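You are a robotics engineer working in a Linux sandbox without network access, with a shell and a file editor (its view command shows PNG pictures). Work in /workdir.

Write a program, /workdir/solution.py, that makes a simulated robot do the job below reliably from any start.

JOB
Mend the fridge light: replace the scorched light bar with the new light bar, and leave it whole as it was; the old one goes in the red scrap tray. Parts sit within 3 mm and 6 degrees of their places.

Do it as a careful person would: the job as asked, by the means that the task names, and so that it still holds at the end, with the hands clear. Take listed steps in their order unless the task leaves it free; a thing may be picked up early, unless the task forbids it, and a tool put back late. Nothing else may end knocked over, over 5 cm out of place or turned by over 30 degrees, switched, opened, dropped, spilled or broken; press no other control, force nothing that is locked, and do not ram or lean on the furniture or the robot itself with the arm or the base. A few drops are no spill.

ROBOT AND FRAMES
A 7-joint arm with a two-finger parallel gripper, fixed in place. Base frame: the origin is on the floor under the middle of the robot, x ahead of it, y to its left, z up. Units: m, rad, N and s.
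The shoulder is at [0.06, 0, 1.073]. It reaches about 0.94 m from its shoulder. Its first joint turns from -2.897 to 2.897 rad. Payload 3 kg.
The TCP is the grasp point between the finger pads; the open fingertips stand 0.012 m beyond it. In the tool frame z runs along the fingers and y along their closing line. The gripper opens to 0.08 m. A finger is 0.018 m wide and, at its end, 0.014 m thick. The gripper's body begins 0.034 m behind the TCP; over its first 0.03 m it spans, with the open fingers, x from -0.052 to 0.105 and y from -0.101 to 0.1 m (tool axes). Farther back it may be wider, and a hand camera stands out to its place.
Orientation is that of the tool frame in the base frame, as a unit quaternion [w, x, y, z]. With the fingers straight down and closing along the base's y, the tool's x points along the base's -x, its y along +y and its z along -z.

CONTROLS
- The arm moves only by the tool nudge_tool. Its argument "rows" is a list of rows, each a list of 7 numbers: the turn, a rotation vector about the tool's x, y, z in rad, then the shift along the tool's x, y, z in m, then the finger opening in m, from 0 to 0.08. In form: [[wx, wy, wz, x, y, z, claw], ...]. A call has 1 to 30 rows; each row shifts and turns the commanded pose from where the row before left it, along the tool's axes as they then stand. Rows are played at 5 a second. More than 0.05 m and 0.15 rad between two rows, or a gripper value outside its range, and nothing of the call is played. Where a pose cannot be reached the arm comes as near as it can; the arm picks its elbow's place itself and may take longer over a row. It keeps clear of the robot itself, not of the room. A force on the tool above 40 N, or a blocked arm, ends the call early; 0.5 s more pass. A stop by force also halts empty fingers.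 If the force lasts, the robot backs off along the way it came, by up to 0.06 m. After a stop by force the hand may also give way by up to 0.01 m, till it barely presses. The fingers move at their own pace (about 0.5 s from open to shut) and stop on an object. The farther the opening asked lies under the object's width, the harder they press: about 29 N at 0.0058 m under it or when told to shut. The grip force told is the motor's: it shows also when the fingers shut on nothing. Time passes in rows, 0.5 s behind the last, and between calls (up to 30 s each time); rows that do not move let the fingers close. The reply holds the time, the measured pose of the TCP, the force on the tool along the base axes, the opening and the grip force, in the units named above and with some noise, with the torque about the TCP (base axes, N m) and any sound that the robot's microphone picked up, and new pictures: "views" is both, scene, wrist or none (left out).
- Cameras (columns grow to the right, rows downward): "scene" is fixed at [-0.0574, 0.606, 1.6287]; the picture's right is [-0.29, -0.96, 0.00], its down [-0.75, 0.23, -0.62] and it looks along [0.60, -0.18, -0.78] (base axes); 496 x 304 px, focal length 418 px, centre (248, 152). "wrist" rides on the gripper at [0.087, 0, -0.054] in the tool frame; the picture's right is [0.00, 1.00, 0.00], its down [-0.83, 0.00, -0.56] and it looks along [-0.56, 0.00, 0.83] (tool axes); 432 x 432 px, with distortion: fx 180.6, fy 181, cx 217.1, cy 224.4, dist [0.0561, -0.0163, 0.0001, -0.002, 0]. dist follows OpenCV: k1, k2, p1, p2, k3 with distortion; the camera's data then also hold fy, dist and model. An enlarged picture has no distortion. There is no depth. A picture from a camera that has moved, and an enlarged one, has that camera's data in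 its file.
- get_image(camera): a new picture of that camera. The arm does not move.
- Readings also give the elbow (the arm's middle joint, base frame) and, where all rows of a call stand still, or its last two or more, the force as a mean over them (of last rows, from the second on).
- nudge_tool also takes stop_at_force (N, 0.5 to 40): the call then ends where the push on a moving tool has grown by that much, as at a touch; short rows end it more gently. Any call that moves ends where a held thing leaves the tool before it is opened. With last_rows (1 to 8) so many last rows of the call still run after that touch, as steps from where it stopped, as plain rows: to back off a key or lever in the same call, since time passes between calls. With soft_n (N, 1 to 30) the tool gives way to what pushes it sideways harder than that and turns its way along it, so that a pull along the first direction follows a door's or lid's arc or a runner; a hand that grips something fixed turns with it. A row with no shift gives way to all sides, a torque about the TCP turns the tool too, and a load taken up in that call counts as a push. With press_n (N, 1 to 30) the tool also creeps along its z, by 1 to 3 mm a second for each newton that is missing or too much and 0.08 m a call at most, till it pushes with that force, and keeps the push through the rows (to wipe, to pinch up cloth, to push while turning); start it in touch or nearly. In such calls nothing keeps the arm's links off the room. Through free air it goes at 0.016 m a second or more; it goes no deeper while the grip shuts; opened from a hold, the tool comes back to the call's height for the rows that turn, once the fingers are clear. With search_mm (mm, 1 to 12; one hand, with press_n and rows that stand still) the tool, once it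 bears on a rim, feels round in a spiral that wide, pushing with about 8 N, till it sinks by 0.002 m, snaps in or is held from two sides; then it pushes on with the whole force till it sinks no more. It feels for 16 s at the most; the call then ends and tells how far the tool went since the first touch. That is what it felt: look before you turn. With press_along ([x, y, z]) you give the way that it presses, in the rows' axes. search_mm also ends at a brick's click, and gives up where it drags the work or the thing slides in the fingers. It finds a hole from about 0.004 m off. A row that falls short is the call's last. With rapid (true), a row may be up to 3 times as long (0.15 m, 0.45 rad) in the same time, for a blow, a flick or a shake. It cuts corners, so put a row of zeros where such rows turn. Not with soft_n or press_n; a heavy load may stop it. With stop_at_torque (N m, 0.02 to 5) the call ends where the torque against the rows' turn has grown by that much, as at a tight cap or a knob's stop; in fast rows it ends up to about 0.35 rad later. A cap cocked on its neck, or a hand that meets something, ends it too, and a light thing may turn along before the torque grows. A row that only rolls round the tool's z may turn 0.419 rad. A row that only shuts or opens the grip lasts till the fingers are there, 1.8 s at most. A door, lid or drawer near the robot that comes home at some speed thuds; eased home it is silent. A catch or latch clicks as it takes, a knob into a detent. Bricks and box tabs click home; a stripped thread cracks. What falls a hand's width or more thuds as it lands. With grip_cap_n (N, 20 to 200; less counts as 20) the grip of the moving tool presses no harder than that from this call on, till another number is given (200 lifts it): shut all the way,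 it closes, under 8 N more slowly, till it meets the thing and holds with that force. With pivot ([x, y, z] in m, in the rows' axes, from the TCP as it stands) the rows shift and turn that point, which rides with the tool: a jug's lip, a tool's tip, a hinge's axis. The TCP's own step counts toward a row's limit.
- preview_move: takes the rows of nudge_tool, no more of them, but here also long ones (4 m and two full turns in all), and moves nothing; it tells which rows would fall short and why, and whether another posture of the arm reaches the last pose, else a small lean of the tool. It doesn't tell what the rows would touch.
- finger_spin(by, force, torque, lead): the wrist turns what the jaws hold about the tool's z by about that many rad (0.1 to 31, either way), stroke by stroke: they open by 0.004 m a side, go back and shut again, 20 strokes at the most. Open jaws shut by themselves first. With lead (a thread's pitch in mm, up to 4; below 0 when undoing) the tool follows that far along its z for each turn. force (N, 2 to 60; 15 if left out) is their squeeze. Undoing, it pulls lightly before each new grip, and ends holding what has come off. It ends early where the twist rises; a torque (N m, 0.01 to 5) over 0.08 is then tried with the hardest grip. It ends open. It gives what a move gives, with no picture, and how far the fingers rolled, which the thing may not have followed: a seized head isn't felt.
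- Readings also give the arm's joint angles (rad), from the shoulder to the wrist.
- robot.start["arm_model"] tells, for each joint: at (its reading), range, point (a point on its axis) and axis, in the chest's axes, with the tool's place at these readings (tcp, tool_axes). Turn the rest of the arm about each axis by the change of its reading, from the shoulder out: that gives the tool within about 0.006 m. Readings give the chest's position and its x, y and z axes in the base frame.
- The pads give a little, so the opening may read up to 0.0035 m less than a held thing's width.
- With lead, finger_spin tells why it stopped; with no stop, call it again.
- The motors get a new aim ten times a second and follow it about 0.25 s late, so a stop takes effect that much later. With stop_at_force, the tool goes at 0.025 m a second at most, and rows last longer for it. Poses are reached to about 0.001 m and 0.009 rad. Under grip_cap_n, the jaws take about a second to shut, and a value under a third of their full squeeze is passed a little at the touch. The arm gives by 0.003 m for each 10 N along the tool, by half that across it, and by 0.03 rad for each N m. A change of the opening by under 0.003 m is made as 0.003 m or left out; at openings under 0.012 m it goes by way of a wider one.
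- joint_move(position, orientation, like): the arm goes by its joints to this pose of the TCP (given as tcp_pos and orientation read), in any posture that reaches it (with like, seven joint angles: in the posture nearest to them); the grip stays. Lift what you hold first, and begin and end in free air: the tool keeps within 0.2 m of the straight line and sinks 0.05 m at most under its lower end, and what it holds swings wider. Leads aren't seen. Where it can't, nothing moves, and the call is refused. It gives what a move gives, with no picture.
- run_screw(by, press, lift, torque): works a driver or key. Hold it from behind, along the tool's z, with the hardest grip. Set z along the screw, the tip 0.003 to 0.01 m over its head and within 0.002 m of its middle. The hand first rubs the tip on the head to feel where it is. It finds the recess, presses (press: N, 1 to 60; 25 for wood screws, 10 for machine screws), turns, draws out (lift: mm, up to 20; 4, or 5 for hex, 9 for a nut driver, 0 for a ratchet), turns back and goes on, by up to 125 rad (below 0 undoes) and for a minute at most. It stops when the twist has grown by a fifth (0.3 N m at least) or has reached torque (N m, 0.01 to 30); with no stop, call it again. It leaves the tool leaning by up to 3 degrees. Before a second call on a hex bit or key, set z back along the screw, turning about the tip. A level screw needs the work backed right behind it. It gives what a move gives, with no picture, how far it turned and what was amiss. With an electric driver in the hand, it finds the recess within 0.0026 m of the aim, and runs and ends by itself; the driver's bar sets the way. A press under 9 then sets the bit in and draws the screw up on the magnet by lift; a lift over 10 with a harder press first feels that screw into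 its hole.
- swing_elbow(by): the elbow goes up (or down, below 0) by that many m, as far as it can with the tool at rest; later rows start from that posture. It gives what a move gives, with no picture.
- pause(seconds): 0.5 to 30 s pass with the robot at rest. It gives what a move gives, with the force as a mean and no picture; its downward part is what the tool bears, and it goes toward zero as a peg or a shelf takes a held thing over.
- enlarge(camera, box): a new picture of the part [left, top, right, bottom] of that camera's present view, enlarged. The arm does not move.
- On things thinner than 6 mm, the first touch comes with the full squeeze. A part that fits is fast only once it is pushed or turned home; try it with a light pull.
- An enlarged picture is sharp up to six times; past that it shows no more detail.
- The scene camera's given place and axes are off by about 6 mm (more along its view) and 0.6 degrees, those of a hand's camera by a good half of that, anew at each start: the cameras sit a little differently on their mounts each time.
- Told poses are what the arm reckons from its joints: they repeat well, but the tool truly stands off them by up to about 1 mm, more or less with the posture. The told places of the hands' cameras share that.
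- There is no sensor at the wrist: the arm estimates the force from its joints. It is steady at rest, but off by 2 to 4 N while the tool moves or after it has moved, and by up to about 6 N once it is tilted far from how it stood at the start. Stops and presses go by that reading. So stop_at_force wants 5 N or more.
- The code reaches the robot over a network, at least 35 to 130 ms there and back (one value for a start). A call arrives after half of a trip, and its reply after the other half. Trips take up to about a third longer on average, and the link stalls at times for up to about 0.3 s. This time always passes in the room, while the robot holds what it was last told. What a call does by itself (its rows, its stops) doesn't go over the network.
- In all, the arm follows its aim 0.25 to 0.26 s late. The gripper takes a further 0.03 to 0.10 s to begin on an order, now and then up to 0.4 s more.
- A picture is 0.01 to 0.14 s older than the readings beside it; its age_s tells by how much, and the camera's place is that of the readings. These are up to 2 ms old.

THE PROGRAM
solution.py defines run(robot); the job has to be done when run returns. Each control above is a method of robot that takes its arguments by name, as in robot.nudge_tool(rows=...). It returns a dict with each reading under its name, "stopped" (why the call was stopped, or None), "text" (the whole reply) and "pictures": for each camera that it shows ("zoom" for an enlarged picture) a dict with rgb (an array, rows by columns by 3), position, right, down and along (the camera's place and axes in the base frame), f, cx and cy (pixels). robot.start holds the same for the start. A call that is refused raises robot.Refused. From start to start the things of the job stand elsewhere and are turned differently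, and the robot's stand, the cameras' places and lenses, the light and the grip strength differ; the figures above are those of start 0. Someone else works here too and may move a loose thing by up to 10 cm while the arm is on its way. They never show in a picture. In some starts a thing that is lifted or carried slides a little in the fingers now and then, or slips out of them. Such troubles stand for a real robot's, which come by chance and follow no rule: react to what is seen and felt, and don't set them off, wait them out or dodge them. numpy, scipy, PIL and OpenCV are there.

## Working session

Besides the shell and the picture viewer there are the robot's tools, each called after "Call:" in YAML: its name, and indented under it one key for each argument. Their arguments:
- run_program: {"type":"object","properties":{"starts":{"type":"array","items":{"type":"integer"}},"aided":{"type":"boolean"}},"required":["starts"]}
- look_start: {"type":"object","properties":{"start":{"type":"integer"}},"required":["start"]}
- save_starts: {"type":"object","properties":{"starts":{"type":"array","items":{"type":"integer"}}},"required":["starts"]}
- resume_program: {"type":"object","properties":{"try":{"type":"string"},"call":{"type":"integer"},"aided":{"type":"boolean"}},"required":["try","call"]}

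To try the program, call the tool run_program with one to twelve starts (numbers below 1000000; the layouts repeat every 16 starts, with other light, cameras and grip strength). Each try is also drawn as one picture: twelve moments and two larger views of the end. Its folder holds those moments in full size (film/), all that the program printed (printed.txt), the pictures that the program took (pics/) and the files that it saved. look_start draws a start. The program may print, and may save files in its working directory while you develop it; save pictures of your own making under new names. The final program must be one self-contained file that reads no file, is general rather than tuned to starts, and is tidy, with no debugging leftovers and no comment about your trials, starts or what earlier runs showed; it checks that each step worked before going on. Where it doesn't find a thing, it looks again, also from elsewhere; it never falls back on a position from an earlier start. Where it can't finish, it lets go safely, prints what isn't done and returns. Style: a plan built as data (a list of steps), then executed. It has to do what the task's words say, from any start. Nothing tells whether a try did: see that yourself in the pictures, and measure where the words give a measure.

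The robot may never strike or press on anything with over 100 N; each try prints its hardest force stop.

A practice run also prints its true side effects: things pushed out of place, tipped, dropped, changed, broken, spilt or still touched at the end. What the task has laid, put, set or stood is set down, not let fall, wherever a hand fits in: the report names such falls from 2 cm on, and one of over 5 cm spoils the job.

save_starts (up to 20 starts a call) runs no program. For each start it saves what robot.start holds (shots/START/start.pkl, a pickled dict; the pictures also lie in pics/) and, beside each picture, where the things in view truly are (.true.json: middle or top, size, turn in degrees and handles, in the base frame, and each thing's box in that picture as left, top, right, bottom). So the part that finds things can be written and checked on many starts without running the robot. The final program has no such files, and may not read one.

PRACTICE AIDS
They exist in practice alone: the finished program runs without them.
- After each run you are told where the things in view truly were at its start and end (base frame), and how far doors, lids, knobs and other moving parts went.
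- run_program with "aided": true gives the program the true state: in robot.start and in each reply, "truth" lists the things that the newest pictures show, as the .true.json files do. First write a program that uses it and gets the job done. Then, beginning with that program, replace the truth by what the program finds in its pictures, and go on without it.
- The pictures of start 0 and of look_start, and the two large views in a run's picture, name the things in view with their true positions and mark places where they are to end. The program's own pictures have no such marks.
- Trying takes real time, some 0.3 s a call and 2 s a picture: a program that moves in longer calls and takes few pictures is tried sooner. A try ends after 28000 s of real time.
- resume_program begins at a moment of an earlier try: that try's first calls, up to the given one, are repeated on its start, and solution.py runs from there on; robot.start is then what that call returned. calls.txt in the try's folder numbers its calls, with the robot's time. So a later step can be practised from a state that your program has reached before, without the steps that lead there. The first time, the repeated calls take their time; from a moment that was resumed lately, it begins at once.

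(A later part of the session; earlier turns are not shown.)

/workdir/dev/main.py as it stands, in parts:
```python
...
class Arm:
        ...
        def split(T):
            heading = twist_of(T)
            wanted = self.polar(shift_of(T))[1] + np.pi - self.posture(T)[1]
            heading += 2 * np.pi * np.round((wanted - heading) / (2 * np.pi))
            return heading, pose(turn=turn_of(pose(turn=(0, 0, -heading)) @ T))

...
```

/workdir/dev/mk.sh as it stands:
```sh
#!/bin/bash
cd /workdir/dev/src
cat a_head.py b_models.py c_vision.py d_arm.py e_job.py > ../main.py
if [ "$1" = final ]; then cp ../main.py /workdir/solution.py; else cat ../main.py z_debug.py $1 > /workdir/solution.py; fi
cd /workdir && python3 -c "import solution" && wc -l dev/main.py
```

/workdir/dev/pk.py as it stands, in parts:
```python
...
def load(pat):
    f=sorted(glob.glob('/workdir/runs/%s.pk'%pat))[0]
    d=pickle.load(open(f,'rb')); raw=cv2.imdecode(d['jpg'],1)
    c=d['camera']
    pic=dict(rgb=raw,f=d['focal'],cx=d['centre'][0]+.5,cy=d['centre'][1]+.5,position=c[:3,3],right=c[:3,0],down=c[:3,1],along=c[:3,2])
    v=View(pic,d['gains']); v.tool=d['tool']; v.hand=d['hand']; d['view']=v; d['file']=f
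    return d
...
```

Call:
run_program:
  starts: [42008,42025,42042,42059,42076,42093,42110,42127,42144,42161,42178,42195]

```text
start 42008: the program ran to its end; ended at 373 s after 223 calls; force stops 0; side effects: none; picture: runs/073_start42008/film.png
truly, at the start (base frame, m): new light bar middle [0.43, 0.579, 0.746], turned 43.0 degrees; reflector middle [0.131, 0.626, 0.792], turned -45.0 degrees; diffuser middle [0.131, 0.626, 0.802], turned -45.0 degrees; push clip middle [0.091, 0.665, 0.804], turned -45.0 degrees; push clip middle [0.17, 0.586, 0.804], turned -45.0 degrees; light cover middle [0.131, 0.626, 0.795], turned -45.0 degrees; scorched light bar middle [0.131, 0.626, 0.78], turned -45.0 degrees; red scrap tray top [0.27, 0.483, 0.744], turned -147.0 degrees; scrap tray middle [0.27, 0.483, 0.752], turned -147.0 degrees
truly, at the end (base frame, m): new light bar middle [0.131, 0.626, 0.78], turned -45.0 degrees; reflector middle [0.131, 0.626, 0.792], turned -45.0 degrees; diffuser middle [0.131, 0.627, 0.802], turned -45.0 degrees; push clip middle [0.091, 0.665, 0.804], turned -45.0 degrees; push clip middle [0.17, 0.586, 0.804], turned -48.0 degrees; light cover middle [0.131, 0.626, 0.795], turned -45.0 degrees; scorched light bar middle [0.271, 0.483, 0.75], turned 34.0 degrees; red scrap tray top [0.27, 0.483, 0.744], turned -147.0 degrees; scrap tray middle [0.27, 0.483, 0.752], turned -147.0 degrees; leaflet middle [0.27, 0.85, 0.873], turned -31.0 degrees
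The light is mended and the scorched bar is in the scrap tray.
calls 223 pics 50

start 42025: the program ran to its end; ended at 384 s after 228 calls; force stops 0; side effects: none; picture: runs/073_start42025/film.png
truly, at the start (base frame, m): new light bar middle [0.307, 0.55, 0.746], turned -134.0 degrees; reflector middle [0.308, 0.732, 0.792], turned -45.0 degrees; diffuser middle [0.308, 0.732, 0.802], turned -45.0 degrees; push clip middle [0.268, 0.771, 0.804], turned -45.0 degrees; push clip middle [0.347, 0.692, 0.804], turned -45.0 degrees; light cover middle [0.308, 0.732, 0.795], turned -45.0 degrees; scorched light bar middle [0.308, 0.732, 0.78], turned -45.0 degrees; red scrap tray top [0.543, 0.554, 0.744], turned 119.0 degrees
truly, at the end (base frame, m): new light bar middle [0.308, 0.733, 0.78], turned -45.0 degrees; reflector middle [0.308, 0.732, 0.792], turned -45.0 degrees; diffuser middle [0.308, 0.732, 0.802], turned -45.0 degrees; push clip middle [0.268, 0.771, 0.804], turned -46.0 degrees; push clip middle [0.347, 0.692, 0.804], turned -46.0 degrees; light cover middle [0.308, 0.732, 0.795], turned -45.0 degrees; scorched light bar middle [0.544, 0.554, 0.75], turned -61.0 degrees; red scrap tray top [0.543, 0.554, 0.744], turned 119.0 degrees
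The light is mended and the scorched bar is in the scrap tray.
calls 228 pics 57

start 42042: the program ran to its end; ended at 370 s after 223 calls; force stops 0; side effects: none; picture: runs/073_start42042/film.png
truly, at the start (base frame, m): new light bar middle [0.503, 0.673, 0.746], turned -156.0 degrees; reflector middle [0.307, 0.732, 0.792], turned -45.0 degrees; diffuser middle [0.307, 0.732, 0.802], turned -45.0 degrees; push clip middle [0.268, 0.772, 0.804], turned -45.0 degrees; push clip middle [0.347, 0.692, 0.804], turned -45.0 degrees; light cover middle [0.307, 0.732, 0.795], turned -45.0 degrees; scorched light bar middle [0.307, 0.732, 0.78], turned -45.0 degrees; red scrap tray top [0.594, 0.498, 0.744], turned 40.0 degrees; scrap tray middle [0.594, 0.498, 0.752], turned 40.0 degrees
truly, at the end (base frame, m): new light bar middle [0.307, 0.732, 0.78], turned 135.0 degrees; reflector middle [0.308, 0.732, 0.792], turned -45.0 degrees; diffuser middle [0.308, 0.732, 0.802], turned -45.0 degrees; push clip middle [0.268, 0.772, 0.804], turned -43.0 degrees; push clip middle [0.347, 0.692, 0.804], turned -44.0 degrees; light cover middle [0.307, 0.732, 0.795], turned -45.0 degrees; scorched light bar middle [0.593, 0.499, 0.75], turned 41.0 degrees; red scrap tray top [0.594, 0.498, 0.744], turned 40.0 degrees
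The light is mended and the scorched bar is in the scrap tray.
calls 223 pics 50

start 42059: the program ran to its end; ended at 366 s after 226 calls; force stops 0; side effects: none; picture: runs/073_start42059/film.png
truly, at the start (base frame, m): new light bar middle [0.717, 0.165, 0.746], turned -167.0 degrees; reflector middle [0.485, 0.5, 0.792], turned -90.0 degrees; diffuser middle [0.485, 0.5, 0.802], turned -90.0 degrees; push clip middle [0.485, 0.556, 0.804], turned -90.0 degrees; push clip middle [0.485, 0.444, 0.804], turned -90.0 degrees; light cover middle [0.485, 0.5, 0.795], turned -90.0 degrees; scorched light bar middle [0.485, 0.5, 0.78], turned -90.0 degrees; red scrap tray top [0.364, 0.325, 0.744], turned -75.0 degrees; scrap tray middle [0.364, 0.325, 0.752], turned -75.0 degrees
truly, at the end (base frame, m): new light bar middle [0.486, 0.5, 0.78], turned -90.0 degrees; reflector middle [0.485, 0.5, 0.792], turned -90.0 degrees; diffuser middle [0.485, 0.5, 0.802], turned -90.0 degrees; push clip middle [0.485, 0.556, 0.804], turned -90.0 degrees; push clip middle [0.485, 0.444, 0.804], turned -90.0 degrees; light cover middle [0.485, 0.5, 0.795], turned -90.0 degrees; scorched light bar middle [0.365, 0.325, 0.75], turned -75.0 degrees; red scrap tray top [0.364, 0.325, 0.744], turned -75.0 degrees; scrap tray middle [0.364, 0.325, 0.752], turned -75.0 degrees; leaflet middle [0.727, 0.506, 0.873], turned -91.0 degrees
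The light is mended and the scorched bar is in the scrap tray.
calls 226 pics 53

start 42076: the program ran to its end; ended at 359 s after 219 calls; force stops 0; side effects: none; picture: runs/073_start42076/film.png
truly, at the start (base frame, m): new light bar middle [0.441, 0.698, 0.746], turned -21.0 degrees; reflector middle [0.237, 0.732, 0.792], turned -45.0 degrees; diffuser middle [0.237, 0.732, 0.802], turned -45.0 degrees; push clip middle [0.197, 0.771, 0.804], turned -45.0 degrees; push clip middle [0.276, 0.692, 0.804], turned -45.0 degrees; light cover middle [0.237, 0.732, 0.795], turned -45.0 degrees; scorched light bar middle [0.237, 0.732, 0.78], turned -45.0 degrees; red scrap tray top [0.546, 0.554, 0.744], turned -123.0 degrees
truly, at the end (base frame, m): new light bar middle [0.237, 0.733, 0.78], turned -45.0 degrees; reflector middle [0.237, 0.733, 0.792], turned -45.0 degrees; diffuser middle [0.236, 0.733, 0.802], turned -45.0 degrees; push clip middle [0.197, 0.771, 0.804], turned -46.0 degrees; push clip middle [0.276, 0.692, 0.804], turned -45.0 degrees; light cover middle [0.237, 0.732, 0.795], turned -45.0 degrees; scorched light bar middle [0.547, 0.554, 0.75], turned -123.0 degrees; red scrap tray top [0.546, 0.554, 0.744], turned -123.0 degrees
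The light is mended and the scorched bar is in the scrap tray.
calls 219 pics 50

start 42093: the program ran to its end; ended at 355 s after 219 calls; force stops 0; side effects: none; picture: runs/073_start42093/film.png
truly, at the start (base frame, m): new light bar middle [0.508, 0.642, 0.746], turned -168.0 degrees; reflector middle [0.201, 0.697, 0.792], turned -45.0 degrees; diffuser middle [0.201, 0.697, 0.802], turned -45.0 degrees; push clip middle [0.162, 0.736, 0.804], turned -45.0 degrees; push clip middle [0.241, 0.657, 0.804], turned -45.0 degrees; light cover middle [0.201, 0.697, 0.795], turned -45.0 degrees; scorched light bar middle [0.201, 0.697, 0.78], turned -45.0 degrees; red scrap tray top [0.338, 0.412, 0.744], turned -11.0 degrees
truly, at the end (base frame, m): new light bar middle [0.201, 0.697, 0.78], turned 135.0 degrees; reflector middle [0.202, 0.697, 0.792], turned -45.0 degrees; diffuser middle [0.202, 0.697, 0.802], turned -45.0 degrees; push clip middle [0.162, 0.736, 0.804], turned -46.0 degrees; push clip middle [0.241, 0.657, 0.804], turned -45.0 degrees; light cover middle [0.201, 0.697, 0.795], turned -45.0 degrees; scorched light bar middle [0.338, 0.412, 0.75], turned -12.0 degrees; red scrap tray top [0.338, 0.412, 0.744], turned -11.0 degrees; scrap tray middle [0.338, 0.412, 0.752], turned -11.0 degrees
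The light is mended and the scorched bar is in the scrap tray.
calls 219 pics 50

start 42110: the program ran to its end; ended at 376 s after 223 calls; force stops 0; side effects: none; picture: runs/073_start42110/film.png
truly, at the start (base frame, m): new light bar middle [0.497, 0.573, 0.746], turned -5.0 degrees; reflector middle [0.307, 0.661, 0.792], turned -45.0 degrees; diffuser middle [0.307, 0.661, 0.802], turned -45.0 degrees; push clip middle [0.268, 0.701, 0.804], turned -45.0 degrees; push clip middle [0.347, 0.622, 0.804], turned -45.0 degrees; light cover middle [0.307, 0.661, 0.795], turned -45.0 degrees; scorched light bar middle [0.307, 0.661, 0.78], turned -45.0 degrees; red scrap tray top [0.424, 0.384, 0.744], turned -84.0 degrees; scrap tray middle [0.424, 0.384, 0.752], turned -84.0 degrees
truly, at the end (base frame, m): new light bar middle [0.307, 0.662, 0.78], turned -45.0 degrees; reflector middle [0.308, 0.662, 0.792], turned -45.0 degrees; diffuser middle [0.307, 0.662, 0.802], turned -45.0 degrees; push clip middle [0.268, 0.701, 0.804], turned -45.0 degrees; push clip middle [0.347, 0.622, 0.804], turned -45.0 degrees; light cover middle [0.307, 0.661, 0.795], turned -45.0 degrees; scorched light bar middle [0.425, 0.384, 0.75], turned -84.0 degrees; red scrap tray top [0.424, 0.385, 0.744], turned -84.0 degrees; scrap tray middle [0.424, 0.385, 0.752], turned -84.0 degrees
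The light is mended and the scorched bar is in the scrap tray.
calls 223 pics 50

start 42127: the program ran to its end; ended at 390 s after 224 calls; force stops 0; side effects: none; picture: runs/073_start42127/film.png
truly, at the start (base frame, m): new light bar middle [0.592, 0.336, 0.746], turned 106.0 degrees; reflector middle [0.485, 0.4, 0.792], turned -90.0 degrees; diffuser middle [0.485, 0.4, 0.802], turned -90.0 degrees; push clip middle [0.485, 0.456, 0.804], turned -90.0 degrees; push clip middle [0.485, 0.344, 0.804], turned -90.0 degrees; light cover middle [0.485, 0.4, 0.795], turned -90.0 degrees; scorched light bar middle [0.485, 0.4, 0.78], turned -90.0 degrees; red scrap tray top [0.649, 0.106, 0.744], turned 16.0 degrees; scrap tray middle [0.649, 0.106, 0.752], turned 16.0 degrees
truly, at the end (base frame, m): new light bar middle [0.485, 0.401, 0.78], turned 90.0 degrees; reflector middle [0.486, 0.4, 0.792], turned -90.0 degrees; diffuser middle [0.485, 0.4, 0.802], turned -90.0 degrees; push clip middle [0.485, 0.456, 0.804], turned -94.0 degrees; push clip middle [0.485, 0.344, 0.804], turned -93.0 degrees; light cover middle [0.485, 0.4, 0.795], turned -90.0 degrees; scorched light bar middle [0.65, 0.105, 0.75], turned -164.0 degrees; red scrap tray top [0.649, 0.106, 0.744], turned 16.0 degrees
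The light is mended and the scorched bar is in the scrap tray.
calls 224 pics 50

start 42144: the program ran to its end; ended at 425 s after 241 calls; force stops 1, the hardest at 40 N; side effects: none; picture: runs/073_start42144/film.png
truly, at the start (base frame, m): new light bar middle [0.74, 0.565, 0.746], turned 85.0 degrees; reflector middle [0.414, 0.626, 0.792], turned -45.0 degrees; diffuser middle [0.414, 0.626, 0.802], turned -45.0 degrees; push clip middle [0.374, 0.665, 0.804], turned -45.0 degrees; push clip middle [0.453, 0.586, 0.804], turned -45.0 degrees; light cover middle [0.414, 0.626, 0.795], turned -45.0 degrees; scorched light bar middle [0.414, 0.626, 0.78], turned -45.0 degrees; red scrap tray top [0.502, 0.373, 0.744], turned -63.0 degrees
truly, at the end (base frame, m): new light bar middle [0.414, 0.626, 0.78], turned -45.0 degrees; reflector middle [0.414, 0.625, 0.792], turned -45.0 degrees; diffuser middle [0.414, 0.624, 0.802], turned -45.0 degrees; push clip middle [0.374, 0.665, 0.804], turned -45.0 degrees; push clip middle [0.453, 0.586, 0.804], turned -43.0 degrees; light cover middle [0.414, 0.626, 0.795], turned -45.0 degrees; scorched light bar middle [0.504, 0.373, 0.75], turned -63.0 degrees; red scrap tray top [0.503, 0.373, 0.744], turned -63.0 degrees; scrap tray middle [0.503, 0.373, 0.752], turned -63.0 degrees; leaflet middle [0.581, 0.82, 0.873], turned -32.0 degrees
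The light is mended and the scorched bar is in the scrap tray.
calls 241 pics 53 ['the new bar does not lie right']

start 42161: the program ran to its end; ended at 439 s after 255 calls; force stops 0; side effects: none; picture: runs/073_start42161/film.png
truly, at the start (base frame, m): new light bar middle [0.353, 0.588, 0.746], turned 34.0 degrees; reflector middle [0.272, 0.697, 0.792], turned -45.0 degrees; diffuser middle [0.272, 0.697, 0.802], turned -45.0 degrees; push clip middle [0.232, 0.736, 0.804], turned -45.0 degrees; push clip middle [0.312, 0.657, 0.804], turned -45.0 degrees; light cover middle [0.272, 0.697, 0.795], turned -45.0 degrees; scorched light bar middle [0.272, 0.697, 0.78], turned -45.0 degrees; red scrap tray top [0.603, 0.637, 0.744], turned -1.0 degrees
truly, at the end (base frame, m): new light bar middle [0.272, 0.697, 0.78], turned -45.0 degrees; reflector middle [0.272, 0.697, 0.792], turned -45.0 degrees; diffuser middle [0.272, 0.697, 0.802], turned -45.0 degrees; push clip middle [0.232, 0.736, 0.804], turned -47.0 degrees; push clip middle [0.312, 0.657, 0.804], turned -47.0 degrees; light cover middle [0.272, 0.697, 0.795], turned -45.0 degrees; scorched light bar middle [0.591, 0.635, 0.75], turned 170.0 degrees; red scrap tray top [0.603, 0.637, 0.744], turned -1.0 degrees
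The light is mended and the scorched bar is in the scrap tray.
calls 255 pics 59 ['the new bar does not lie right', 'the arm was stopped on its way', 'the new bar is not in the hand', 'the arm was stopped on its way', 'the new bar is not in the hand']

start 42178: the program ran to its end; ended at 411 s after 248 calls; force stops 0; side effects: none; picture: runs/073_start42178/film.png
truly, at the start (base frame, m): new light bar middle [0.551, 0.542, 0.746], turned 44.0 degrees; reflector middle [0.343, 0.626, 0.792], turned -45.0 degrees; diffuser middle [0.343, 0.626, 0.802], turned -45.0 degrees; push clip middle [0.303, 0.665, 0.804], turned -45.0 degrees; light cover middle [0.343, 0.626, 0.795], turned -45.0 degrees; red scrap tray top [0.473, 0.373, 0.744], turned -34.0 degrees
truly, at the end (base frame, m): new light bar middle [0.343, 0.626, 0.78], turned -45.0 degrees; reflector middle [0.343, 0.626, 0.792], turned -45.0 degrees; diffuser middle [0.344, 0.626, 0.802], turned -45.0 degrees; push clip middle [0.303, 0.665, 0.804], turned -44.0 degrees; push clip middle [0.382, 0.586, 0.803], turned -46.0 degrees; light cover middle [0.343, 0.626, 0.795], turned -45.0 degrees; scorched light bar middle [0.473, 0.374, 0.75], turned -34.0 degrees; red scrap tray top [0.473, 0.373, 0.744], turned -34.0 degrees; scrap tray middle [0.473, 0.373, 0.752], turned -34.0 degrees
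The light is mended and the scorched bar is in the scrap tray.
calls 248 pics 57 ['the cover sits badly in the hand', 'the cover does not lie right']

start 42195: the program ran to its end; ended at 367 s after 227 calls; force stops 0; side effects: none; picture: runs/073_start42195/film.png
truly, at the start (base frame, m): new light bar middle [0.82, 0.13, 0.746], turned -174.0 degrees; reflector middle [0.635, 0.45, 0.792], turned -90.0 degrees; diffuser middle [0.635, 0.45, 0.802], turned -90.0 degrees; push clip middle [0.635, 0.506, 0.804], turned -90.0 degrees; push clip middle [0.635, 0.394, 0.804], turned -90.0 degrees; light cover middle [0.635, 0.45, 0.795], turned -90.0 degrees; scorched light bar middle [0.635, 0.45, 0.78], turned -90.0 degrees; red scrap tray top [0.598, 0.107, 0.744], turned -70.0 degrees; scrap tray middle [0.598, 0.107, 0.752], turned -70.0 degrees
truly, at the end (base frame, m): new light bar middle [0.635, 0.45, 0.78], turned -90.0 degrees; reflector middle [0.634, 0.451, 0.792], turned -90.0 degrees; diffuser middle [0.634, 0.451, 0.802], turned -90.0 degrees; push clip middle [0.635, 0.506, 0.804], turned -94.0 degrees; push clip middle [0.635, 0.394, 0.804], turned -91.0 degrees; light cover middle [0.635, 0.45, 0.795], turned -90.0 degrees; scorched light bar middle [0.598, 0.107, 0.75], turned -70.0 degrees; red scrap tray top [0.598, 0.107, 0.744], turned -70.0 degrees; leaflet middle [0.887, 0.422, 0.873], turned -75.0 degrees
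The light is mended and the scorched bar is in the scrap tray.
calls 227 pics 57
```

```bash
cd /workdir && n=$(grep -n "passed its limit" runs/073_start42144/log.txt | head -1 | cut -d: -f1); sed -n "$((n-9)),$((n+6))p" runs/073_start42144/log.txt | sed -E 's/ err / e /' | cut -c1-215; grep -E "^    fit (CLIP|DIFFUSER|COVER) sup" runs/073_start42144/log.txt | sed -n 1,14p | cut -c1-70; ls runs/073_start42144/pics | sed -n 40,62p | tr '\n' ' '
```

```text
  #192 t343.1 n18  at 56.1 -0.3 92.7 | 1 -2 14  e 0.2 -0.2 -0.2 | 1 -1 2  F [-0.6, -1.2, 0.9] w15.0/0 g37 q7 -1.15,0.87,0.44  
inspect_grip (cpu 51.4)
  #193 pic [182, 255, 254, 327]
    fit CLIP sup 1.00  at 56.2 0.1 78.2 | 3 1 13  moved -0.8 0.0 0.4 | -0 6 0
   grip 0.6 0.0 14.4 | 0 -7 -0
  #194 t344.4 n3 {'stop_at_force': 6} at 56.3 0.2 81.6 | 1 -2 14  e -0.3 0.2 -0.8 | 1 5 2  F [-1.2, -0.5, 0.0] w15.0/0 g37 q7 -1.14,0.86,0.43  
  #195 t345.6 n3 {'stop_at_force': 6} at 56.3 0.8 78.9 | 1 -2 14  e -0.2 0.8 4.5 | 1 5 2  F [-1.6, -1.1, -0.2] w15.0/0 g38 q7 -1.14,0.85,0.43 stopped in row 3: touch was asked; the commanded pose now li 
  #196 t351.0 n2 {'press_n': 8, 'search_mm': 3} at 54.0 0.0 72.5 | 6 -8 9  e -2.6 0.1 -6.4 | 6 -2 -2  F [0.0, -0.1, 1.8] w15.2/0 g37 q7 -1.13,0.84,0.42 stopped in row 2: it sank and bears again, or is held from two 
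  #197 t352.7 n6 {'press_n': 27} at 54.1 -0.0 71.3 | 8 -10 9  e 0.1 -0.1 -1.2 | 8 -3 -2  F [-7.4, -10.9, 27.6] w15.2/0 g37 q7 -1.12,0.84,0.42  ['heard: snap']
  #198 t353.9 n2  at 54.5 -1.4 70.4 | 6 -10 9  e 0.4 -1.4 -0.9 | 6 -4 -2  F [-1.4, -0.7, 0.9] w36.0/36 g0 q7 -1.12,0.83,0.42 stopped in row 1: the force on the tool passed its limit at 40 N (the readings are from af
  #199 t355.0 n2  at 54.6 -0.9 70.8 | 8 -10 9  e 0.6 -1.0 0.4 | 8 -3 -2  F [-1.2, -0.4, 1.2] w36.0/36 g0 q7 -1.12,0.83,0.42  
  #200 t356.2 n3  at 53.8 -1.7 110.1 | 6 -8 9  e -0.2 -1.8 -0.3 | 6 -2 -2  F [0.4, -0.2, -0.4] w36.0/36 g0 q7 -1.13,0.89,0.45  
  #201 t357.1 n2  at 0.9 0.4 125.3 | 1 -8 -1  e 0.9 0.4 0.3 | 1 -8 -1  F [1.3, 0.6, 0.5] w36.0/36 g0 q7 -1.07,0.95,0.46  
  #202 pic [115, 72, 323, 280]
    fit JIG sup 0.15  at -1.2 0.2 0.0 | -0 -0 7  moved -1.2 0.2 0.0 | -0 -0 7
    fit CLIP sup 1.00  at 54.4 0.8 56.0 | -0 -0 -0  moved -1.6 0.8 0.0 | -0 -0 -0
    fit COVER sup 1.00  at 0.1 0.0 34.0 | -0 -0 -2  moved -0.2 0.0 -0.
    fit COVER sup 1.00  at -237.6 -49.4 51.3 | -0 -5 -2  moved -1.1 -0
    fit COVER sup 1.00  at -236.8 -48.7 0.0 | 0 -1 -3  moved 0.6 0.6 0
    fit DIFFUSER sup 1.00  at 0.5 0.1 56.0 | 0 0 -1  moved 0.0 0.1 -0.
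    fit DIFFUSER sup 0.85  at 223.9 25.7 52.1 | 2 -9 4  moved -1.8 -0.
    fit DIFFUSER sup 1.00  at 225.8 26.6 -1.4 | -0 -2 1  moved 0.7 0.3
    fit CLIP sup 1.00  at 55.9 0.1 56.0 | -0 -0 -0  moved -0.3 0.1 0.0
    fit CLIP sup 1.00  at 311.5 11.8 53.3 | 2 6 1  moved -1.2 -0.0 0.7
    fit CLIP sup 1.00  at 313.0 2.1 -0.1 | -0 0 -1  moved 1.4 -9.6 -0.
    fit CLIP sup 1.00  at -57.0 0.0 56.0 | -0 0 -0  moved -1.3 0.1 0.0
    fit CLIP sup 1.00  at -111.9 -136.3 51.9 | 1 0 -1  moved -0.2 0.0 
    fit CLIP sup 1.00  at -110.6 -135.9 0.1 | -0 -0 -3  moved 1.4 0.8 
    fit CLIP sup 1.00  at -111.0 -135.9 0.1 | -0 -0 -3  moved -0.3 -0.
    fit CLIP sup 1.00  at -56.4 -0.2 78.3 | 2 1 -1  moved -0.8 0.0 0.1
074_zoom.png 076_zoom.json 076_zoom.png 085_zoom.json 085_zoom.png 092_zoom.json 092_zoom.png 094_zoom.json 094_zoom.png 103_zoom.json 103_zoom.png 109_zoom.json 109_zoom.png 112_zoom.json 112_zoom.png 120_zoom.json 120_zoom.png 126_zoom.json 126_zoom.png 129_zoom.json 129_zoom.png 139_zoom.json 139_zoom.png 
```

```bash
cd /workdir && for r in 073_start42008 073_start42059 073_start42127; do grep -A1 "press_n': 27" runs/$r/log.txt | sed -E 's/ err .* F / F /; s/ q7 \S+//' | cut -c1-130; done
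```

```text
  #167 t287.6 n6 {'press_n': 27} at -56.5 0.6 71.5 | 2 -4 -8  F [-0.7, -12.3, 29.3] w14.9/0 g39  ['heard: snap']
  #168 t289.6 n2  at -56.5 0.5 71.5 | 5 -2 -8  F [-0.5, 0.0, 0.9] w36.1/36 g0  
--
  #183 t313.6 n6 {'press_n': 27} at 55.0 0.2 71.3 | 3 -14 -5  F [-3.9, -9.9, 27.6] w14.9/0 g39  ['heard: snap']
  #184 t315.6 n2  at 55.0 0.2 71.4 | 2 -14 -5  F [0.0, 0.8, 0.4] w35.9/36 g0  
--
  #216 t363.2 n6 {'press_n': 27} at -0.7 -0.0 66.7 | -1 2 -12  F [-1.7, -9.5, 27.1] w50.4/0 g39  ['heard: snap']
  #217 t365.2 n2  at -0.8 -0.1 66.7 | -1 2 -12  F [-1.0, 1.6, 1.3] w74.3/74 g0  
  #170 t283.8 n6 {'press_n': 27} at -56.2 -0.3 71.6 | 1 -10 5  F [-8.7, -7.6, 27.2] w14.9/0 g38  ['heard: snap']
  #171 t285.7 n2  at -56.2 -0.3 71.6 | 1 -10 2  F [-0.9, 1.0, 1.3] w35.9/36 g0  
--
  #186 t308.1 n6 {'press_n': 27} at 55.8 -0.5 71.5 | 6 -17 -4  F [-7.1, -2.0, 26.9] w15.0/0 g38  ['heard: snap']
  #187 t310.1 n2  at 55.9 -0.5 71.4 | 4 -16 -4  F [-1.1, 1.2, 1.9] w36.0/36 g0  
--
  #219 t356.7 n6 {'press_n': 27} at -0.1 -0.4 65.7 | -6 0 -4  F [-5.4, -6.5, 25.6] w50.4/0 g38  ['heard: snap']
  #220 t358.7 n2  at -0.1 -0.4 65.6 | -6 3 -4  F [1.3, 2.7, 1.1] w74.4/74 g0  
  #166 t300.4 n6 {'press_n': 27} at -56.4 0.4 71.1 | 4 -1 -4  F [-5.8, -8.8, 27.4] w14.9/0 g40  ['heard: snap']
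  #167 t302.5 n2  at -56.4 0.4 71.1 | 1 -1 -4  F [1.9, 0.4, 1.6] w36.0/36 g0  
--
  #182 t324.2 n6 {'press_n': 27} at 55.1 0.3 71.8 | 3 -8 -1  F [-6.0, -6.0, 26.5] w15.1/0 g40  ['heard: snap']
  #183 t326.2 n2  at 55.1 0.3 71.8 | -0 -8 -4  F [0.0, 0.3, 2.8] w36.0/36 g0  
--
  #217 t380.2 n6 {'press_n': 27} at -0.2 0.2 65.9 | 4 1 -5  F [-5.5, -5.9, 25.1] w50.4/0 g40  ['heard: snap']
  #218 t382.3 n2  at -0.2 0.2 65.9 | 4 1 -5  F [0.8, 0.9, 2.1] w74.4/74 g0  
```

```bash
cd /workdir && dev/mk.sh final && cmp solution.py dev/final_v9.py && md5sum solution.py && sed -n '110,735p' solution.py | grep -E '#|"""' | cut -c1-120 | sed 's/^ *//' | head -110; python3 - <<'EOF'
import ast,re
src=open('/workdir/solution.py').read(); t=ast.parse(src)
names=[n.name for n in ast.walk(t) if isinstance(n,(ast.FunctionDef,ast.ClassDef))]+[x.id for n in ast.walk(t) if isinstance(n,(ast.Module,ast.ClassDef)) for a in n.body if isinstance(a,ast.Assign) for tg in a.targets for x in ast.walk(tg) if isinstance(x,ast.Name)]
print('unused:',[n for n in names if len(re.findall(r'\b'+n+r'\b',src))<2])
EOF
```

```text
1647 dev/main.py
4e5628337b2fc8d4e3ee5c35a2c619ae  solution.py
"""The planes (outward normal, offset) that bound the points' convex hull."""
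DOWN = pose(turn=(np.pi, 0, 0))  # from an upright thing's axes to those of the tool over it
SLANT = np.pi / 4                # how the tool leans before a quarter turn, and after it
"""The axes of the tool over a thing, leaning towards the thing's x and turned about itself."""
# ---------------------------------------------------------------- the things and the hand
# How a colour changes across an edge, outside to inside: weights of R, G, B and |R - B|.
# Surface colours, whatever their brightness: blueness, greenness and how far they may be off.
"""Convex solids, seen by their outlines, and flat marks on them, each with its edge tint."""
"""A sort of thing. Its frame lies in the middle of its underside, with x along it."""
size: tuple            # length, width, height
sketch: list           # its look from above: (hue, outline), painted in this order
bulk: list = None      # the solids to keep clear of, if not just its box
grip_z: float = 0.0    # height of the TCP over its underside in a plain grasp
opening: float = 0.0   # finger opening to take it with
snaps: bool = False    # a push fit
round: bool = False    # alike from all sides
postures: list = None  # the ways in which it may come to lie after a fall
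# Only for a toppled thing:
lie: np.ndarray = None  # the pose of the upright thing's frame in this one
righted: "Kind" = None  # what a quarter turn about its y makes of it, its x going up
grip_x: float = 0.0     # where along it to take it for that turn
headings: int = 1       # how many headings to try in looking for it
"""A kind as it lies after a turn, to be taken near the edge over which it will be righted."""
low = height < 0.05  # else it may show against the room instead of the bench
"""The sketch of a plain thing, seen at about the height z, with bench all round it."""
"""The shape of a see-through box, of which only the top shows well."""
"""A light bar with bright LEDs at these places along it."""
# The leaflet's frame lies in its front edge, from which it leans back over its foot.
# Toppled parts are righted a quarter turn at a time; a long one is stood on its end on the way.
_, UPTURNED_REFLECTOR, LYING_REFLECTOR = REFLECTOR.postures  # upright faces mirror the bench
LYING_COVER.grip_x, LYING_COVER.grip_z = 0.07, 0.043  # its open side offers only a corner
# The light's parts from the bottom up, and their seats in the jig's frame.
FINGERTIP = 0.0126  # how far the fingers stand beyond the TCP
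"""The solids of both fingers in the tool's frame: for each its tip and its shank."""
"""Points all over the hand, in the tool's frame."""
# ---------------------------------------------------------------- seeing
"""Blueness and greenness, whatever the brightness."""
"""Channel gains that give the bench, the picture's one large blue area, its own hue."""
"""A picture without distortion, its camera's pose, and the solids that hide parts of it."""
"""Where points given in the camera's frame show."""
"""The faces, in the camera's frame, of the hand and of these solids."""
"""A view laid out flat, as seen from straight above, on the level through a middle point."""
"""How much each cell looks like a hue, from 0 to 1."""
"""The (score, x, y, heading) of the places that look most like the sketch."""
"""Where the bench has been seen to be bare, in any of the views so far."""
"""How far these points are from all that is not bare bench, and from the bench's edge."""
"""Whether the lines of sight through the points meet a solid, and whether before them."""
"""Points on a shape's visible edges: corner indices, place between them, normal and tint."""
if tint is PALE and own is not None:  # a pale outline shows only against the bench
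"""How far along each normal the picture has an edge of that tint, and whether it has one."""
"""Parameters that lay a shape's edges on those of some pictures, and their support.
"""
"""The pose near one of the guesses at which a thing shows best in the views, and how well."""
"""A clip's kind and pose, put right by the dark bore that tells its foot from its head."""
"""A reflector's kind and pose, put right by whether its fence shows across its two rails."""
"""The cover's kind and pose, put right by whether bench shows just inside its long edges."""
# For parts whose outline is alike either way up.
"""Whether what was taken for one light bar is the other: the scorch hides its middle LEDs."""
"""For each of eight directions, how near each pixel is to an edge that runs that way."""
"""Guesses at where a long part lies round a pose, face up but maybe leaning on something."""
"""The camera on the hand."""
"""A new view, enlarged round the points if any are given."""
# ---------------------------------------------------------------- moving
"""Turns paths of tool poses into rows, and knows roughly what the arm can reach."""
GIVE = 0.00015  # m for each N across the tool
self.snapped = False  # set when a push fit is heard going home
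"""A point's distance from the arm's axis, and its bearing."""
"""For a tool pose with the elbow up: the reach to spare, and the last joint's angle.
"""
unused: ['run', '__post_init__']
```

Call:
run_program:
  starts: [553004,553021,553038,553055,553072,553089,553106,553123,553140,553157,553174,553191]

```text
start 553004: the program ran to its end; ended at 361 s after 219 calls; force stops 0; side effects: none; picture: runs/074_start553004/film.png
truly, at the start (base frame, m): new light bar middle [0.441, 0.698, 0.746], turned -21.0 degrees; reflector middle [0.237, 0.732, 0.792], turned -45.0 degrees; diffuser middle [0.237, 0.732, 0.802], turned -45.0 degrees; push clip middle [0.197, 0.771, 0.804], turned -45.0 degrees; push clip middle [0.276, 0.692, 0.804], turned -45.0 degrees; light cover middle [0.237, 0.732, 0.795], turned -45.0 degrees; scorched light bar middle [0.237, 0.732, 0.78], turned -45.0 degrees; red scrap tray top [0.546, 0.554, 0.744], turned -123.0 degrees
truly, at the end (base frame, m): new light bar middle [0.237, 0.732, 0.78], turned -45.0 degrees; reflector middle [0.237, 0.732, 0.792], turned -45.0 degrees; diffuser middle [0.237, 0.732, 0.802], turned -45.0 degrees; push clip middle [0.197, 0.771, 0.804], turned -44.0 degrees; push clip middle [0.276, 0.692, 0.804], turned -45.0 degrees; light cover middle [0.237, 0.732, 0.795], turned -45.0 degrees; scorched light bar middle [0.547, 0.554, 0.75], turned -123.0 degrees; red scrap tray top [0.546, 0.554, 0.744], turned -123.0 degrees
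The light is mended and the scorched bar is in the scrap tray.

start 553021: the program ran to its end; ended at 362 s after 219 calls; force stops 0; side effects: none; picture: runs/074_start553021/film.png
truly, at the start (base frame, m): new light bar middle [0.509, 0.642, 0.746], turned -168.0 degrees; reflector middle [0.202, 0.697, 0.792], turned -45.0 degrees; diffuser middle [0.202, 0.697, 0.802], turned -45.0 degrees; push clip middle [0.162, 0.736, 0.804], turned -45.0 degrees; push clip middle [0.241, 0.657, 0.804], turned -45.0 degrees; light cover middle [0.202, 0.697, 0.795], turned -45.0 degrees; scorched light bar middle [0.202, 0.697, 0.78], turned -45.0 degrees; red scrap tray top [0.338, 0.412, 0.744], turned -11.0 degrees; scrap tray middle [0.338, 0.412, 0.752], turned -11.0 degrees
truly, at the end (base frame, m): new light bar middle [0.202, 0.697, 0.78], turned 135.0 degrees; reflector middle [0.201, 0.697, 0.792], turned -45.0 degrees; diffuser middle [0.202, 0.697, 0.802], turned -45.0 degrees; push clip middle [0.162, 0.736, 0.804], turned -50.0 degrees; push clip middle [0.241, 0.657, 0.804], turned -45.0 degrees; light cover middle [0.202, 0.697, 0.795], turned -45.0 degrees; scorched light bar middle [0.339, 0.412, 0.75], turned -12.0 degrees; red scrap tray top [0.338, 0.412, 0.744], turned -11.0 degrees; scrap tray middle [0.338, 0.412, 0.752], turned -11.0 degrees
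The light is mended and the scorched bar is in the scrap tray.

start 553038: the program ran to its end; ended at 402 s after 234 calls; force stops 0; side effects: none; picture: runs/074_start553038/film.png
truly, at the start (base frame, m): new light bar middle [0.497, 0.573, 0.746], turned -5.0 degrees; reflector middle [0.307, 0.661, 0.792], turned -45.0 degrees; diffuser middle [0.307, 0.661, 0.802], turned -45.0 degrees; push clip middle [0.268, 0.701, 0.804], turned -45.0 degrees; push clip middle [0.347, 0.622, 0.804], turned -45.0 degrees; light cover middle [0.307, 0.661, 0.795], turned -45.0 degrees; scorched light bar middle [0.307, 0.661, 0.78], turned -45.0 degrees; red scrap tray top [0.424, 0.384, 0.744], turned -84.0 degrees; scrap tray middle [0.424, 0.384, 0.752], turned -84.0 degrees
truly, at the end (base frame, m): new light bar middle [0.308, 0.662, 0.78], turned -45.0 degrees; reflector middle [0.308, 0.662, 0.792], turned -45.0 degrees; diffuser middle [0.307, 0.662, 0.802], turned -45.0 degrees; push clip middle [0.268, 0.701, 0.804], turned -46.0 degrees; push clip middle [0.347, 0.622, 0.804], turned -46.0 degrees; light cover middle [0.307, 0.661, 0.795], turned -45.0 degrees; scorched light bar middle [0.424, 0.384, 0.75], turned -84.0 degrees; red scrap tray top [0.424, 0.385, 0.744], turned -84.0 degrees; scrap tray middle [0.424, 0.385, 0.752], turned -84.0 degrees
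The light is mended and the scorched bar is in the scrap tray.

start 553055: the program ran to its end; ended at 350 s after 223 calls; force stops 0; side effects: none; picture: runs/074_start553055/film.png
truly, at the start (base frame, m): new light bar middle [0.592, 0.336, 0.746], turned 106.0 degrees; reflector middle [0.485, 0.4, 0.792], turned -90.0 degrees; diffuser middle [0.485, 0.4, 0.802], turned -90.0 degrees; push clip middle [0.485, 0.456, 0.804], turned -90.0 degrees; push clip middle [0.485, 0.344, 0.804], turned -90.0 degrees; light cover middle [0.485, 0.4, 0.795], turned -90.0 degrees; scorched light bar middle [0.485, 0.4, 0.78], turned -90.0 degrees; red scrap tray top [0.649, 0.106, 0.744], turned 16.0 degrees; scrap tray middle [0.649, 0.106, 0.752], turned 16.0 degrees
truly, at the end (base frame, m): new light bar middle [0.485, 0.401, 0.78], turned 90.0 degrees; reflector middle [0.485, 0.4, 0.792], turned -90.0 degrees; diffuser middle [0.485, 0.4, 0.802], turned -90.0 degrees; push clip middle [0.485, 0.456, 0.804], turned -90.0 degrees; push clip middle [0.485, 0.344, 0.804], turned -91.0 degrees; light cover middle [0.485, 0.4, 0.795], turned -90.0 degrees; scorched light bar middle [0.648, 0.105, 0.75], turned -164.0 degrees; red scrap tray top [0.649, 0.106, 0.744], turned 16.0 degrees
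The light is mended and the scorched bar is in the scrap tray.

start 553072: the program ran to its end; ended at 415 s after 239 calls; force stops 0; side effects: none; picture: runs/074_start553072/film.png
truly, at the start (base frame, m): new light bar middle [0.74, 0.565, 0.746], turned 85.0 degrees; reflector middle [0.414, 0.626, 0.792], turned -45.0 degrees; diffuser middle [0.414, 0.626, 0.802], turned -45.0 degrees; push clip middle [0.374, 0.665, 0.804], turned -45.0 degrees; push clip middle [0.453, 0.586, 0.804], turned -45.0 degrees; light cover middle [0.414, 0.626, 0.795], turned -45.0 degrees; scorched light bar middle [0.414, 0.626, 0.78], turned -45.0 degrees; red scrap tray top [0.502, 0.373, 0.744], turned -63.0 degrees; scrap tray middle [0.502, 0.373, 0.752], turned -63.0 degrees
truly, at the end (base frame, m): new light bar middle [0.414, 0.627, 0.78], turned -45.0 degrees; reflector middle [0.414, 0.626, 0.792], turned -45.0 degrees; diffuser middle [0.413, 0.626, 0.802], turned -45.0 degrees; push clip middle [0.374, 0.665, 0.804], turned -44.0 degrees; push clip middle [0.453, 0.586, 0.804], turned -45.0 degrees; light cover middle [0.414, 0.626, 0.795], turned -45.0 degrees; scorched light bar middle [0.503, 0.373, 0.75], turned -63.0 degrees; red scrap tray top [0.503, 0.373, 0.744], turned -63.0 degrees; scrap tray middle [0.503, 0.373, 0.752], turned -63.0 degrees; leaflet middle [0.581, 0.82, 0.873], turned -32.0 degrees
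The light is mended and the scorched bar is in the scrap tray.

start 553089: the program ran to its end; ended at 400 s after 234 calls; force stops 0; side effects: none; picture: runs/074_start553089/film.png
truly, at the start (base frame, m): new light bar middle [0.353, 0.587, 0.746], turned 34.0 degrees; reflector middle [0.272, 0.697, 0.792], turned -45.0 degrees; diffuser middle [0.272, 0.697, 0.802], turned -45.0 degrees; push clip middle [0.233, 0.736, 0.804], turned -45.0 degrees; push clip middle [0.312, 0.657, 0.804], turned -45.0 degrees; light cover middle [0.272, 0.697, 0.795], turned -45.0 degrees; scorched light bar middle [0.272, 0.697, 0.78], turned -45.0 degrees; red scrap tray top [0.603, 0.637, 0.744], turned -1.0 degrees
truly, at the end (base frame, m): new light bar middle [0.272, 0.697, 0.78], turned -45.0 degrees; reflector middle [0.272, 0.697, 0.792], turned -45.0 degrees; diffuser middle [0.272, 0.697, 0.802], turned -45.0 degrees; push clip middle [0.233, 0.736, 0.804], turned -44.0 degrees; push clip middle [0.312, 0.657, 0.804], turned -46.0 degrees; light cover middle [0.272, 0.697, 0.795], turned -45.0 degrees; scorched light bar middle [0.591, 0.636, 0.75], turned 170.0 degrees; red scrap tray top [0.604, 0.637, 0.744], turned -1.0 degrees
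The light is mended and the scorched bar is in the scrap tray.

start 553106: the program ran to its end; ended at 391 s after 230 calls; force stops 0; side effects: none; picture: runs/074_start553106/film.png
truly, at the start (base frame, m): new light bar middle [0.551, 0.542, 0.746], turned 44.0 degrees; reflector middle [0.343, 0.626, 0.792], turned -45.0 degrees; diffuser middle [0.343, 0.626, 0.802], turned -45.0 degrees; push clip middle [0.303, 0.665, 0.804], turned -45.0 degrees; push clip middle [0.382, 0.586, 0.804], turned -45.0 degrees; light cover middle [0.343, 0.626, 0.795], turned -45.0 degrees; scorched light bar middle [0.343, 0.626, 0.78], turned -45.0 degrees; red scrap tray top [0.473, 0.373, 0.744], turned -34.0 degrees; scrap tray middle [0.473, 0.373, 0.752], turned -34.0 degrees
truly, at the end (base frame, m): new light bar middle [0.343, 0.627, 0.78], turned -45.0 degrees; reflector middle [0.343, 0.626, 0.792], turned -45.0 degrees; diffuser middle [0.343, 0.627, 0.802], turned -45.0 degrees; push clip middle [0.303, 0.665, 0.804], turned -45.0 degrees; push clip middle [0.382, 0.586, 0.804], turned -46.0 degrees; light cover middle [0.343, 0.626, 0.795], turned -45.0 degrees; scorched light bar middle [0.474, 0.374, 0.75], turned -34.0 degrees; red scrap tray top [0.473, 0.373, 0.744], turned -34.0 degrees; scrap tray middle [0.473, 0.373, 0.752], turned -34.0 degrees
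The light is mended and the scorched bar is in the scrap tray.

start 553123: the program ran to its end; ended at 384 s after 230 calls; force stops 0; side effects: none; picture: runs/074_start553123/film.png
truly, at the start (base frame, m): new light bar middle [0.82, 0.13, 0.746], turned -174.0 degrees; reflector middle [0.635, 0.45, 0.792], turned -90.0 degrees; diffuser middle [0.635, 0.45, 0.802], turned -90.0 degrees; push clip middle [0.635, 0.506, 0.804], turned -90.0 degrees; push clip middle [0.635, 0.394, 0.804], turned -90.0 degrees; light cover middle [0.635, 0.45, 0.795], turned -90.0 degrees; scorched light bar middle [0.635, 0.45, 0.78], turned -90.0 degrees; red scrap tray top [0.598, 0.107, 0.744], turned -70.0 degrees; scrap tray middle [0.598, 0.107, 0.752], turned -70.0 degrees
truly, at the end (base frame, m): new light bar middle [0.636, 0.451, 0.78], turned -90.0 degrees; reflector middle [0.636, 0.45, 0.792], turned -90.0 degrees; diffuser middle [0.636, 0.45, 0.802], turned -91.0 degrees; push clip middle [0.635, 0.506, 0.804], turned -90.0 degrees; push clip middle [0.635, 0.394, 0.804], turned -91.0 degrees; light cover middle [0.635, 0.45, 0.795], turned -90.0 degrees; scorched light bar middle [0.598, 0.107, 0.75], turned -70.0 degrees; red scrap tray top [0.598, 0.107, 0.744], turned -70.0 degrees; leaflet middle [0.887, 0.422, 0.873], turned -75.0 degrees
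The light is mended and the scorched bar is in the scrap tray.

start 553140: the program ran to its end; ended at 431 s after 237 calls; force stops 1, the hardest at 40 N; side effects: none; picture: runs/074_start553140/film.png
truly, at the start (base frame, m): new light bar middle [0.63, 0.587, 0.746], turned -90.0 degrees; reflector middle [0.272, 0.697, 0.792], turned -45.0 degrees; diffuser middle [0.272, 0.697, 0.802], turned -45.0 degrees; push clip middle [0.233, 0.736, 0.804], turned -45.0 degrees; push clip middle [0.312, 0.657, 0.804], turned -45.0 degrees; light cover middle [0.272, 0.697, 0.795], turned -45.0 degrees; scorched light bar middle [0.272, 0.697, 0.78], turned -45.0 degrees; red scrap tray top [0.43, 0.522, 0.744], turned 100.0 degrees
truly, at the end (base frame, m): new light bar middle [0.272, 0.697, 0.78], turned -46.0 degrees; reflector middle [0.273, 0.696, 0.792], turned -45.0 degrees; diffuser middle [0.273, 0.697, 0.802], turned -45.0 degrees; push clip middle [0.233, 0.736, 0.804], turned -45.0 degrees; push clip middle [0.312, 0.657, 0.804], turned -47.0 degrees; light cover middle [0.272, 0.697, 0.795], turned -45.0 degrees; scorched light bar middle [0.43, 0.521, 0.75], turned -80.0 degrees; red scrap tray top [0.43, 0.523, 0.744], turned 100.0 degrees; scrap tray middle [0.43, 0.523, 0.752], turned 100.0 degrees
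The light is mended and the scorched bar is in the scrap tray.

start 553157: the program ran to its end; ended at 353 s after 221 calls; force stops 0; side effects: none; picture: runs/074_start553157/film.png
truly, at the start (base frame, m): new light bar middle [0.424, 0.517, 0.746], turned -80.0 degrees; reflector middle [0.272, 0.626, 0.792], turned -45.0 degrees; diffuser middle [0.272, 0.626, 0.802], turned -45.0 degrees; push clip middle [0.233, 0.665, 0.804], turned -45.0 degrees; push clip middle [0.312, 0.586, 0.804], turned -45.0 degrees; light cover middle [0.272, 0.626, 0.795], turned -45.0 degrees; scorched light bar middle [0.272, 0.626, 0.78], turned -45.0 degrees; red scrap tray top [0.296, 0.381, 0.744], turned -48.0 degrees; scrap tray middle [0.296, 0.381, 0.752], turned -48.0 degrees
truly, at the end (base frame, m): new light bar middle [0.272, 0.626, 0.78], turned -45.0 degrees; reflector middle [0.272, 0.626, 0.792], turned -45.0 degrees; diffuser middle [0.272, 0.626, 0.802], turned -45.0 degrees; push clip middle [0.233, 0.665, 0.804], turned -46.0 degrees; push clip middle [0.312, 0.586, 0.804], turned -46.0 degrees; light cover middle [0.272, 0.626, 0.795], turned -45.0 degrees; scorched light bar middle [0.296, 0.381, 0.75], turned -48.0 degrees; red scrap tray top [0.296, 0.381, 0.744], turned -48.0 degrees; scrap tray middle [0.296, 0.381, 0.752], turned -48.0 degrees
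The light is mended and the scorched bar is in the scrap tray.

start 553174: the program ran to its end; ended at 401 s after 239 calls; force stops 0; side effects: none; picture: runs/074_start553174/film.png
truly, at the start (base frame, m): new light bar middle [0.557, 0.639, 0.746], turned 151.0 degrees; reflector middle [0.201, 0.697, 0.792], turned -45.0 degrees; diffuser middle [0.201, 0.697, 0.802], turned -45.0 degrees; push clip middle [0.162, 0.736, 0.804], turned -45.0 degrees; push clip middle [0.241, 0.657, 0.804], turned -45.0 degrees; light cover middle [0.201, 0.697, 0.795], turned -45.0 degrees; scorched light bar middle [0.201, 0.697, 0.78], turned -45.0 degrees; red scrap tray top [0.423, 0.481, 0.744], turned 20.0 degrees
truly, at the end (base frame, m): new light bar middle [0.201, 0.697, 0.78], turned 135.0 degrees; reflector middle [0.201, 0.697, 0.792], turned -45.0 degrees; diffuser middle [0.201, 0.697, 0.802], turned -45.0 degrees; push clip middle [0.162, 0.736, 0.804], turned -44.0 degrees; push clip middle [0.241, 0.657, 0.804], turned -45.0 degrees; light cover middle [0.201, 0.697, 0.795], turned -45.0 degrees; scorched light bar middle [0.423, 0.481, 0.75], turned 20.0 degrees; red scrap tray top [0.423, 0.481, 0.744], turned 20.0 degrees; scrap tray middle [0.423, 0.481, 0.752], turned 20.0 degrees
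The light is mended and the scorched bar is in the scrap tray.

start 553191: the program ran to its end; ended at 430 s after 263 calls; force stops 0; side effects: none; picture: runs/074_start553191/film.png
truly, at the start (base frame, m): new light bar middle [0.442, 0.546, 0.746], turned -31.0 degrees; reflector middle [0.131, 0.626, 0.792], turned -45.0 degrees; diffuser middle [0.131, 0.626, 0.802], turned -45.0 degrees; push clip middle [0.091, 0.665, 0.804], turned -45.0 degrees; push clip middle [0.17, 0.586, 0.804], turned -45.0 degrees; light cover middle [0.131, 0.626, 0.795], turned -45.0 degrees; scorched light bar middle [0.131, 0.626, 0.78], turned -45.0 degrees; red scrap tray top [0.276, 0.409, 0.744], turned -30.0 degrees; scrap tray middle [0.276, 0.409, 0.752], turned -30.0 degrees
truly, at the end (base frame, m): new light bar middle [0.131, 0.625, 0.78], turned -45.0 degrees; reflector middle [0.131, 0.625, 0.792], turned -45.0 degrees; diffuser middle [0.131, 0.625, 0.802], turned -45.0 degrees; push clip middle [0.091, 0.665, 0.804], turned -44.0 degrees; push clip middle [0.17, 0.586, 0.804], turned -45.0 degrees; light cover middle [0.131, 0.626, 0.795], turned -45.0 degrees; scorched light bar middle [0.278, 0.408, 0.75], turned -30.0 degrees; red scrap tray top [0.276, 0.409, 0.744], turned -30.0 degrees; scrap tray middle [0.276, 0.409, 0.752], turned -30.0 degrees
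The light is mended and the scorched bar is in the scrap tray.
```

```bash
cd /workdir && python3 - <<'EOF'
import glob,json
from PIL import Image, ImageDraw
rows=[]
for d in sorted(glob.glob('runs/071_*')+glob.glob('runs/074_*')):
    P=sorted(glob.glob(d+'/pics/*_zoom.json')); Z=[json.load(open(p))['position'][2] for p in P]
    n=[int(p.split('/')[-1][:3]) for p in P]
    # groups of high pictures after the first close look that follows the survey
    hi=[i for i in range(len(P)) if Z[i]>1.02]
    groups=[i for i in hi if i-1 not in hi]
    mid=groups[2:]
    print(d[9:], len(P), [n[i] for i in mid])
    for i in mid[:1]:
        j=i
        while j+1<len(P) and Z[j+1]>1.02: j+=1
        rows.append((d[14:],[P[k][:-4]+'png' for k in (i-2,i-1,i,j,min(j+1,len(P)-1))]))
W=130
im=Image.new('RGB',(W*10+20,W*((len(rows)+1)//2)))
for r,(name,fs) in enumerate(rows):
    for c,f in enumerate(fs):
        im.paste(Image.open(f).resize((W,W)),((r%2)*(5*W+20)+c*W,(r//2)*W))
    ImageDraw.Draw(im).text(((r%2)*(5*W+20)+2,(r//2)*W+2),name,fill='yellow')
im.save('pics/m1.png')
EOF
```

```text
start20000 56 [195]
start20017 59 [190]
start20034 50 []
start20051 57 []
start20068 53 []
start20085 50 []
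start20102 74 [45, 60, 74, 103, 180]
start20119 50 []
start20136 50 []
start20153 50 []
start20170 50 []
start20187 53 [178]
start553004 50 []
start553021 50 []
start553038 56 [174, 180]
start553055 50 []
start553072 53 []
start553089 53 []
start553106 53 [153]
start553123 57 []
start553140 56 [147]
start553157 50 []
start553174 56 [186]
start553191 58 []
```

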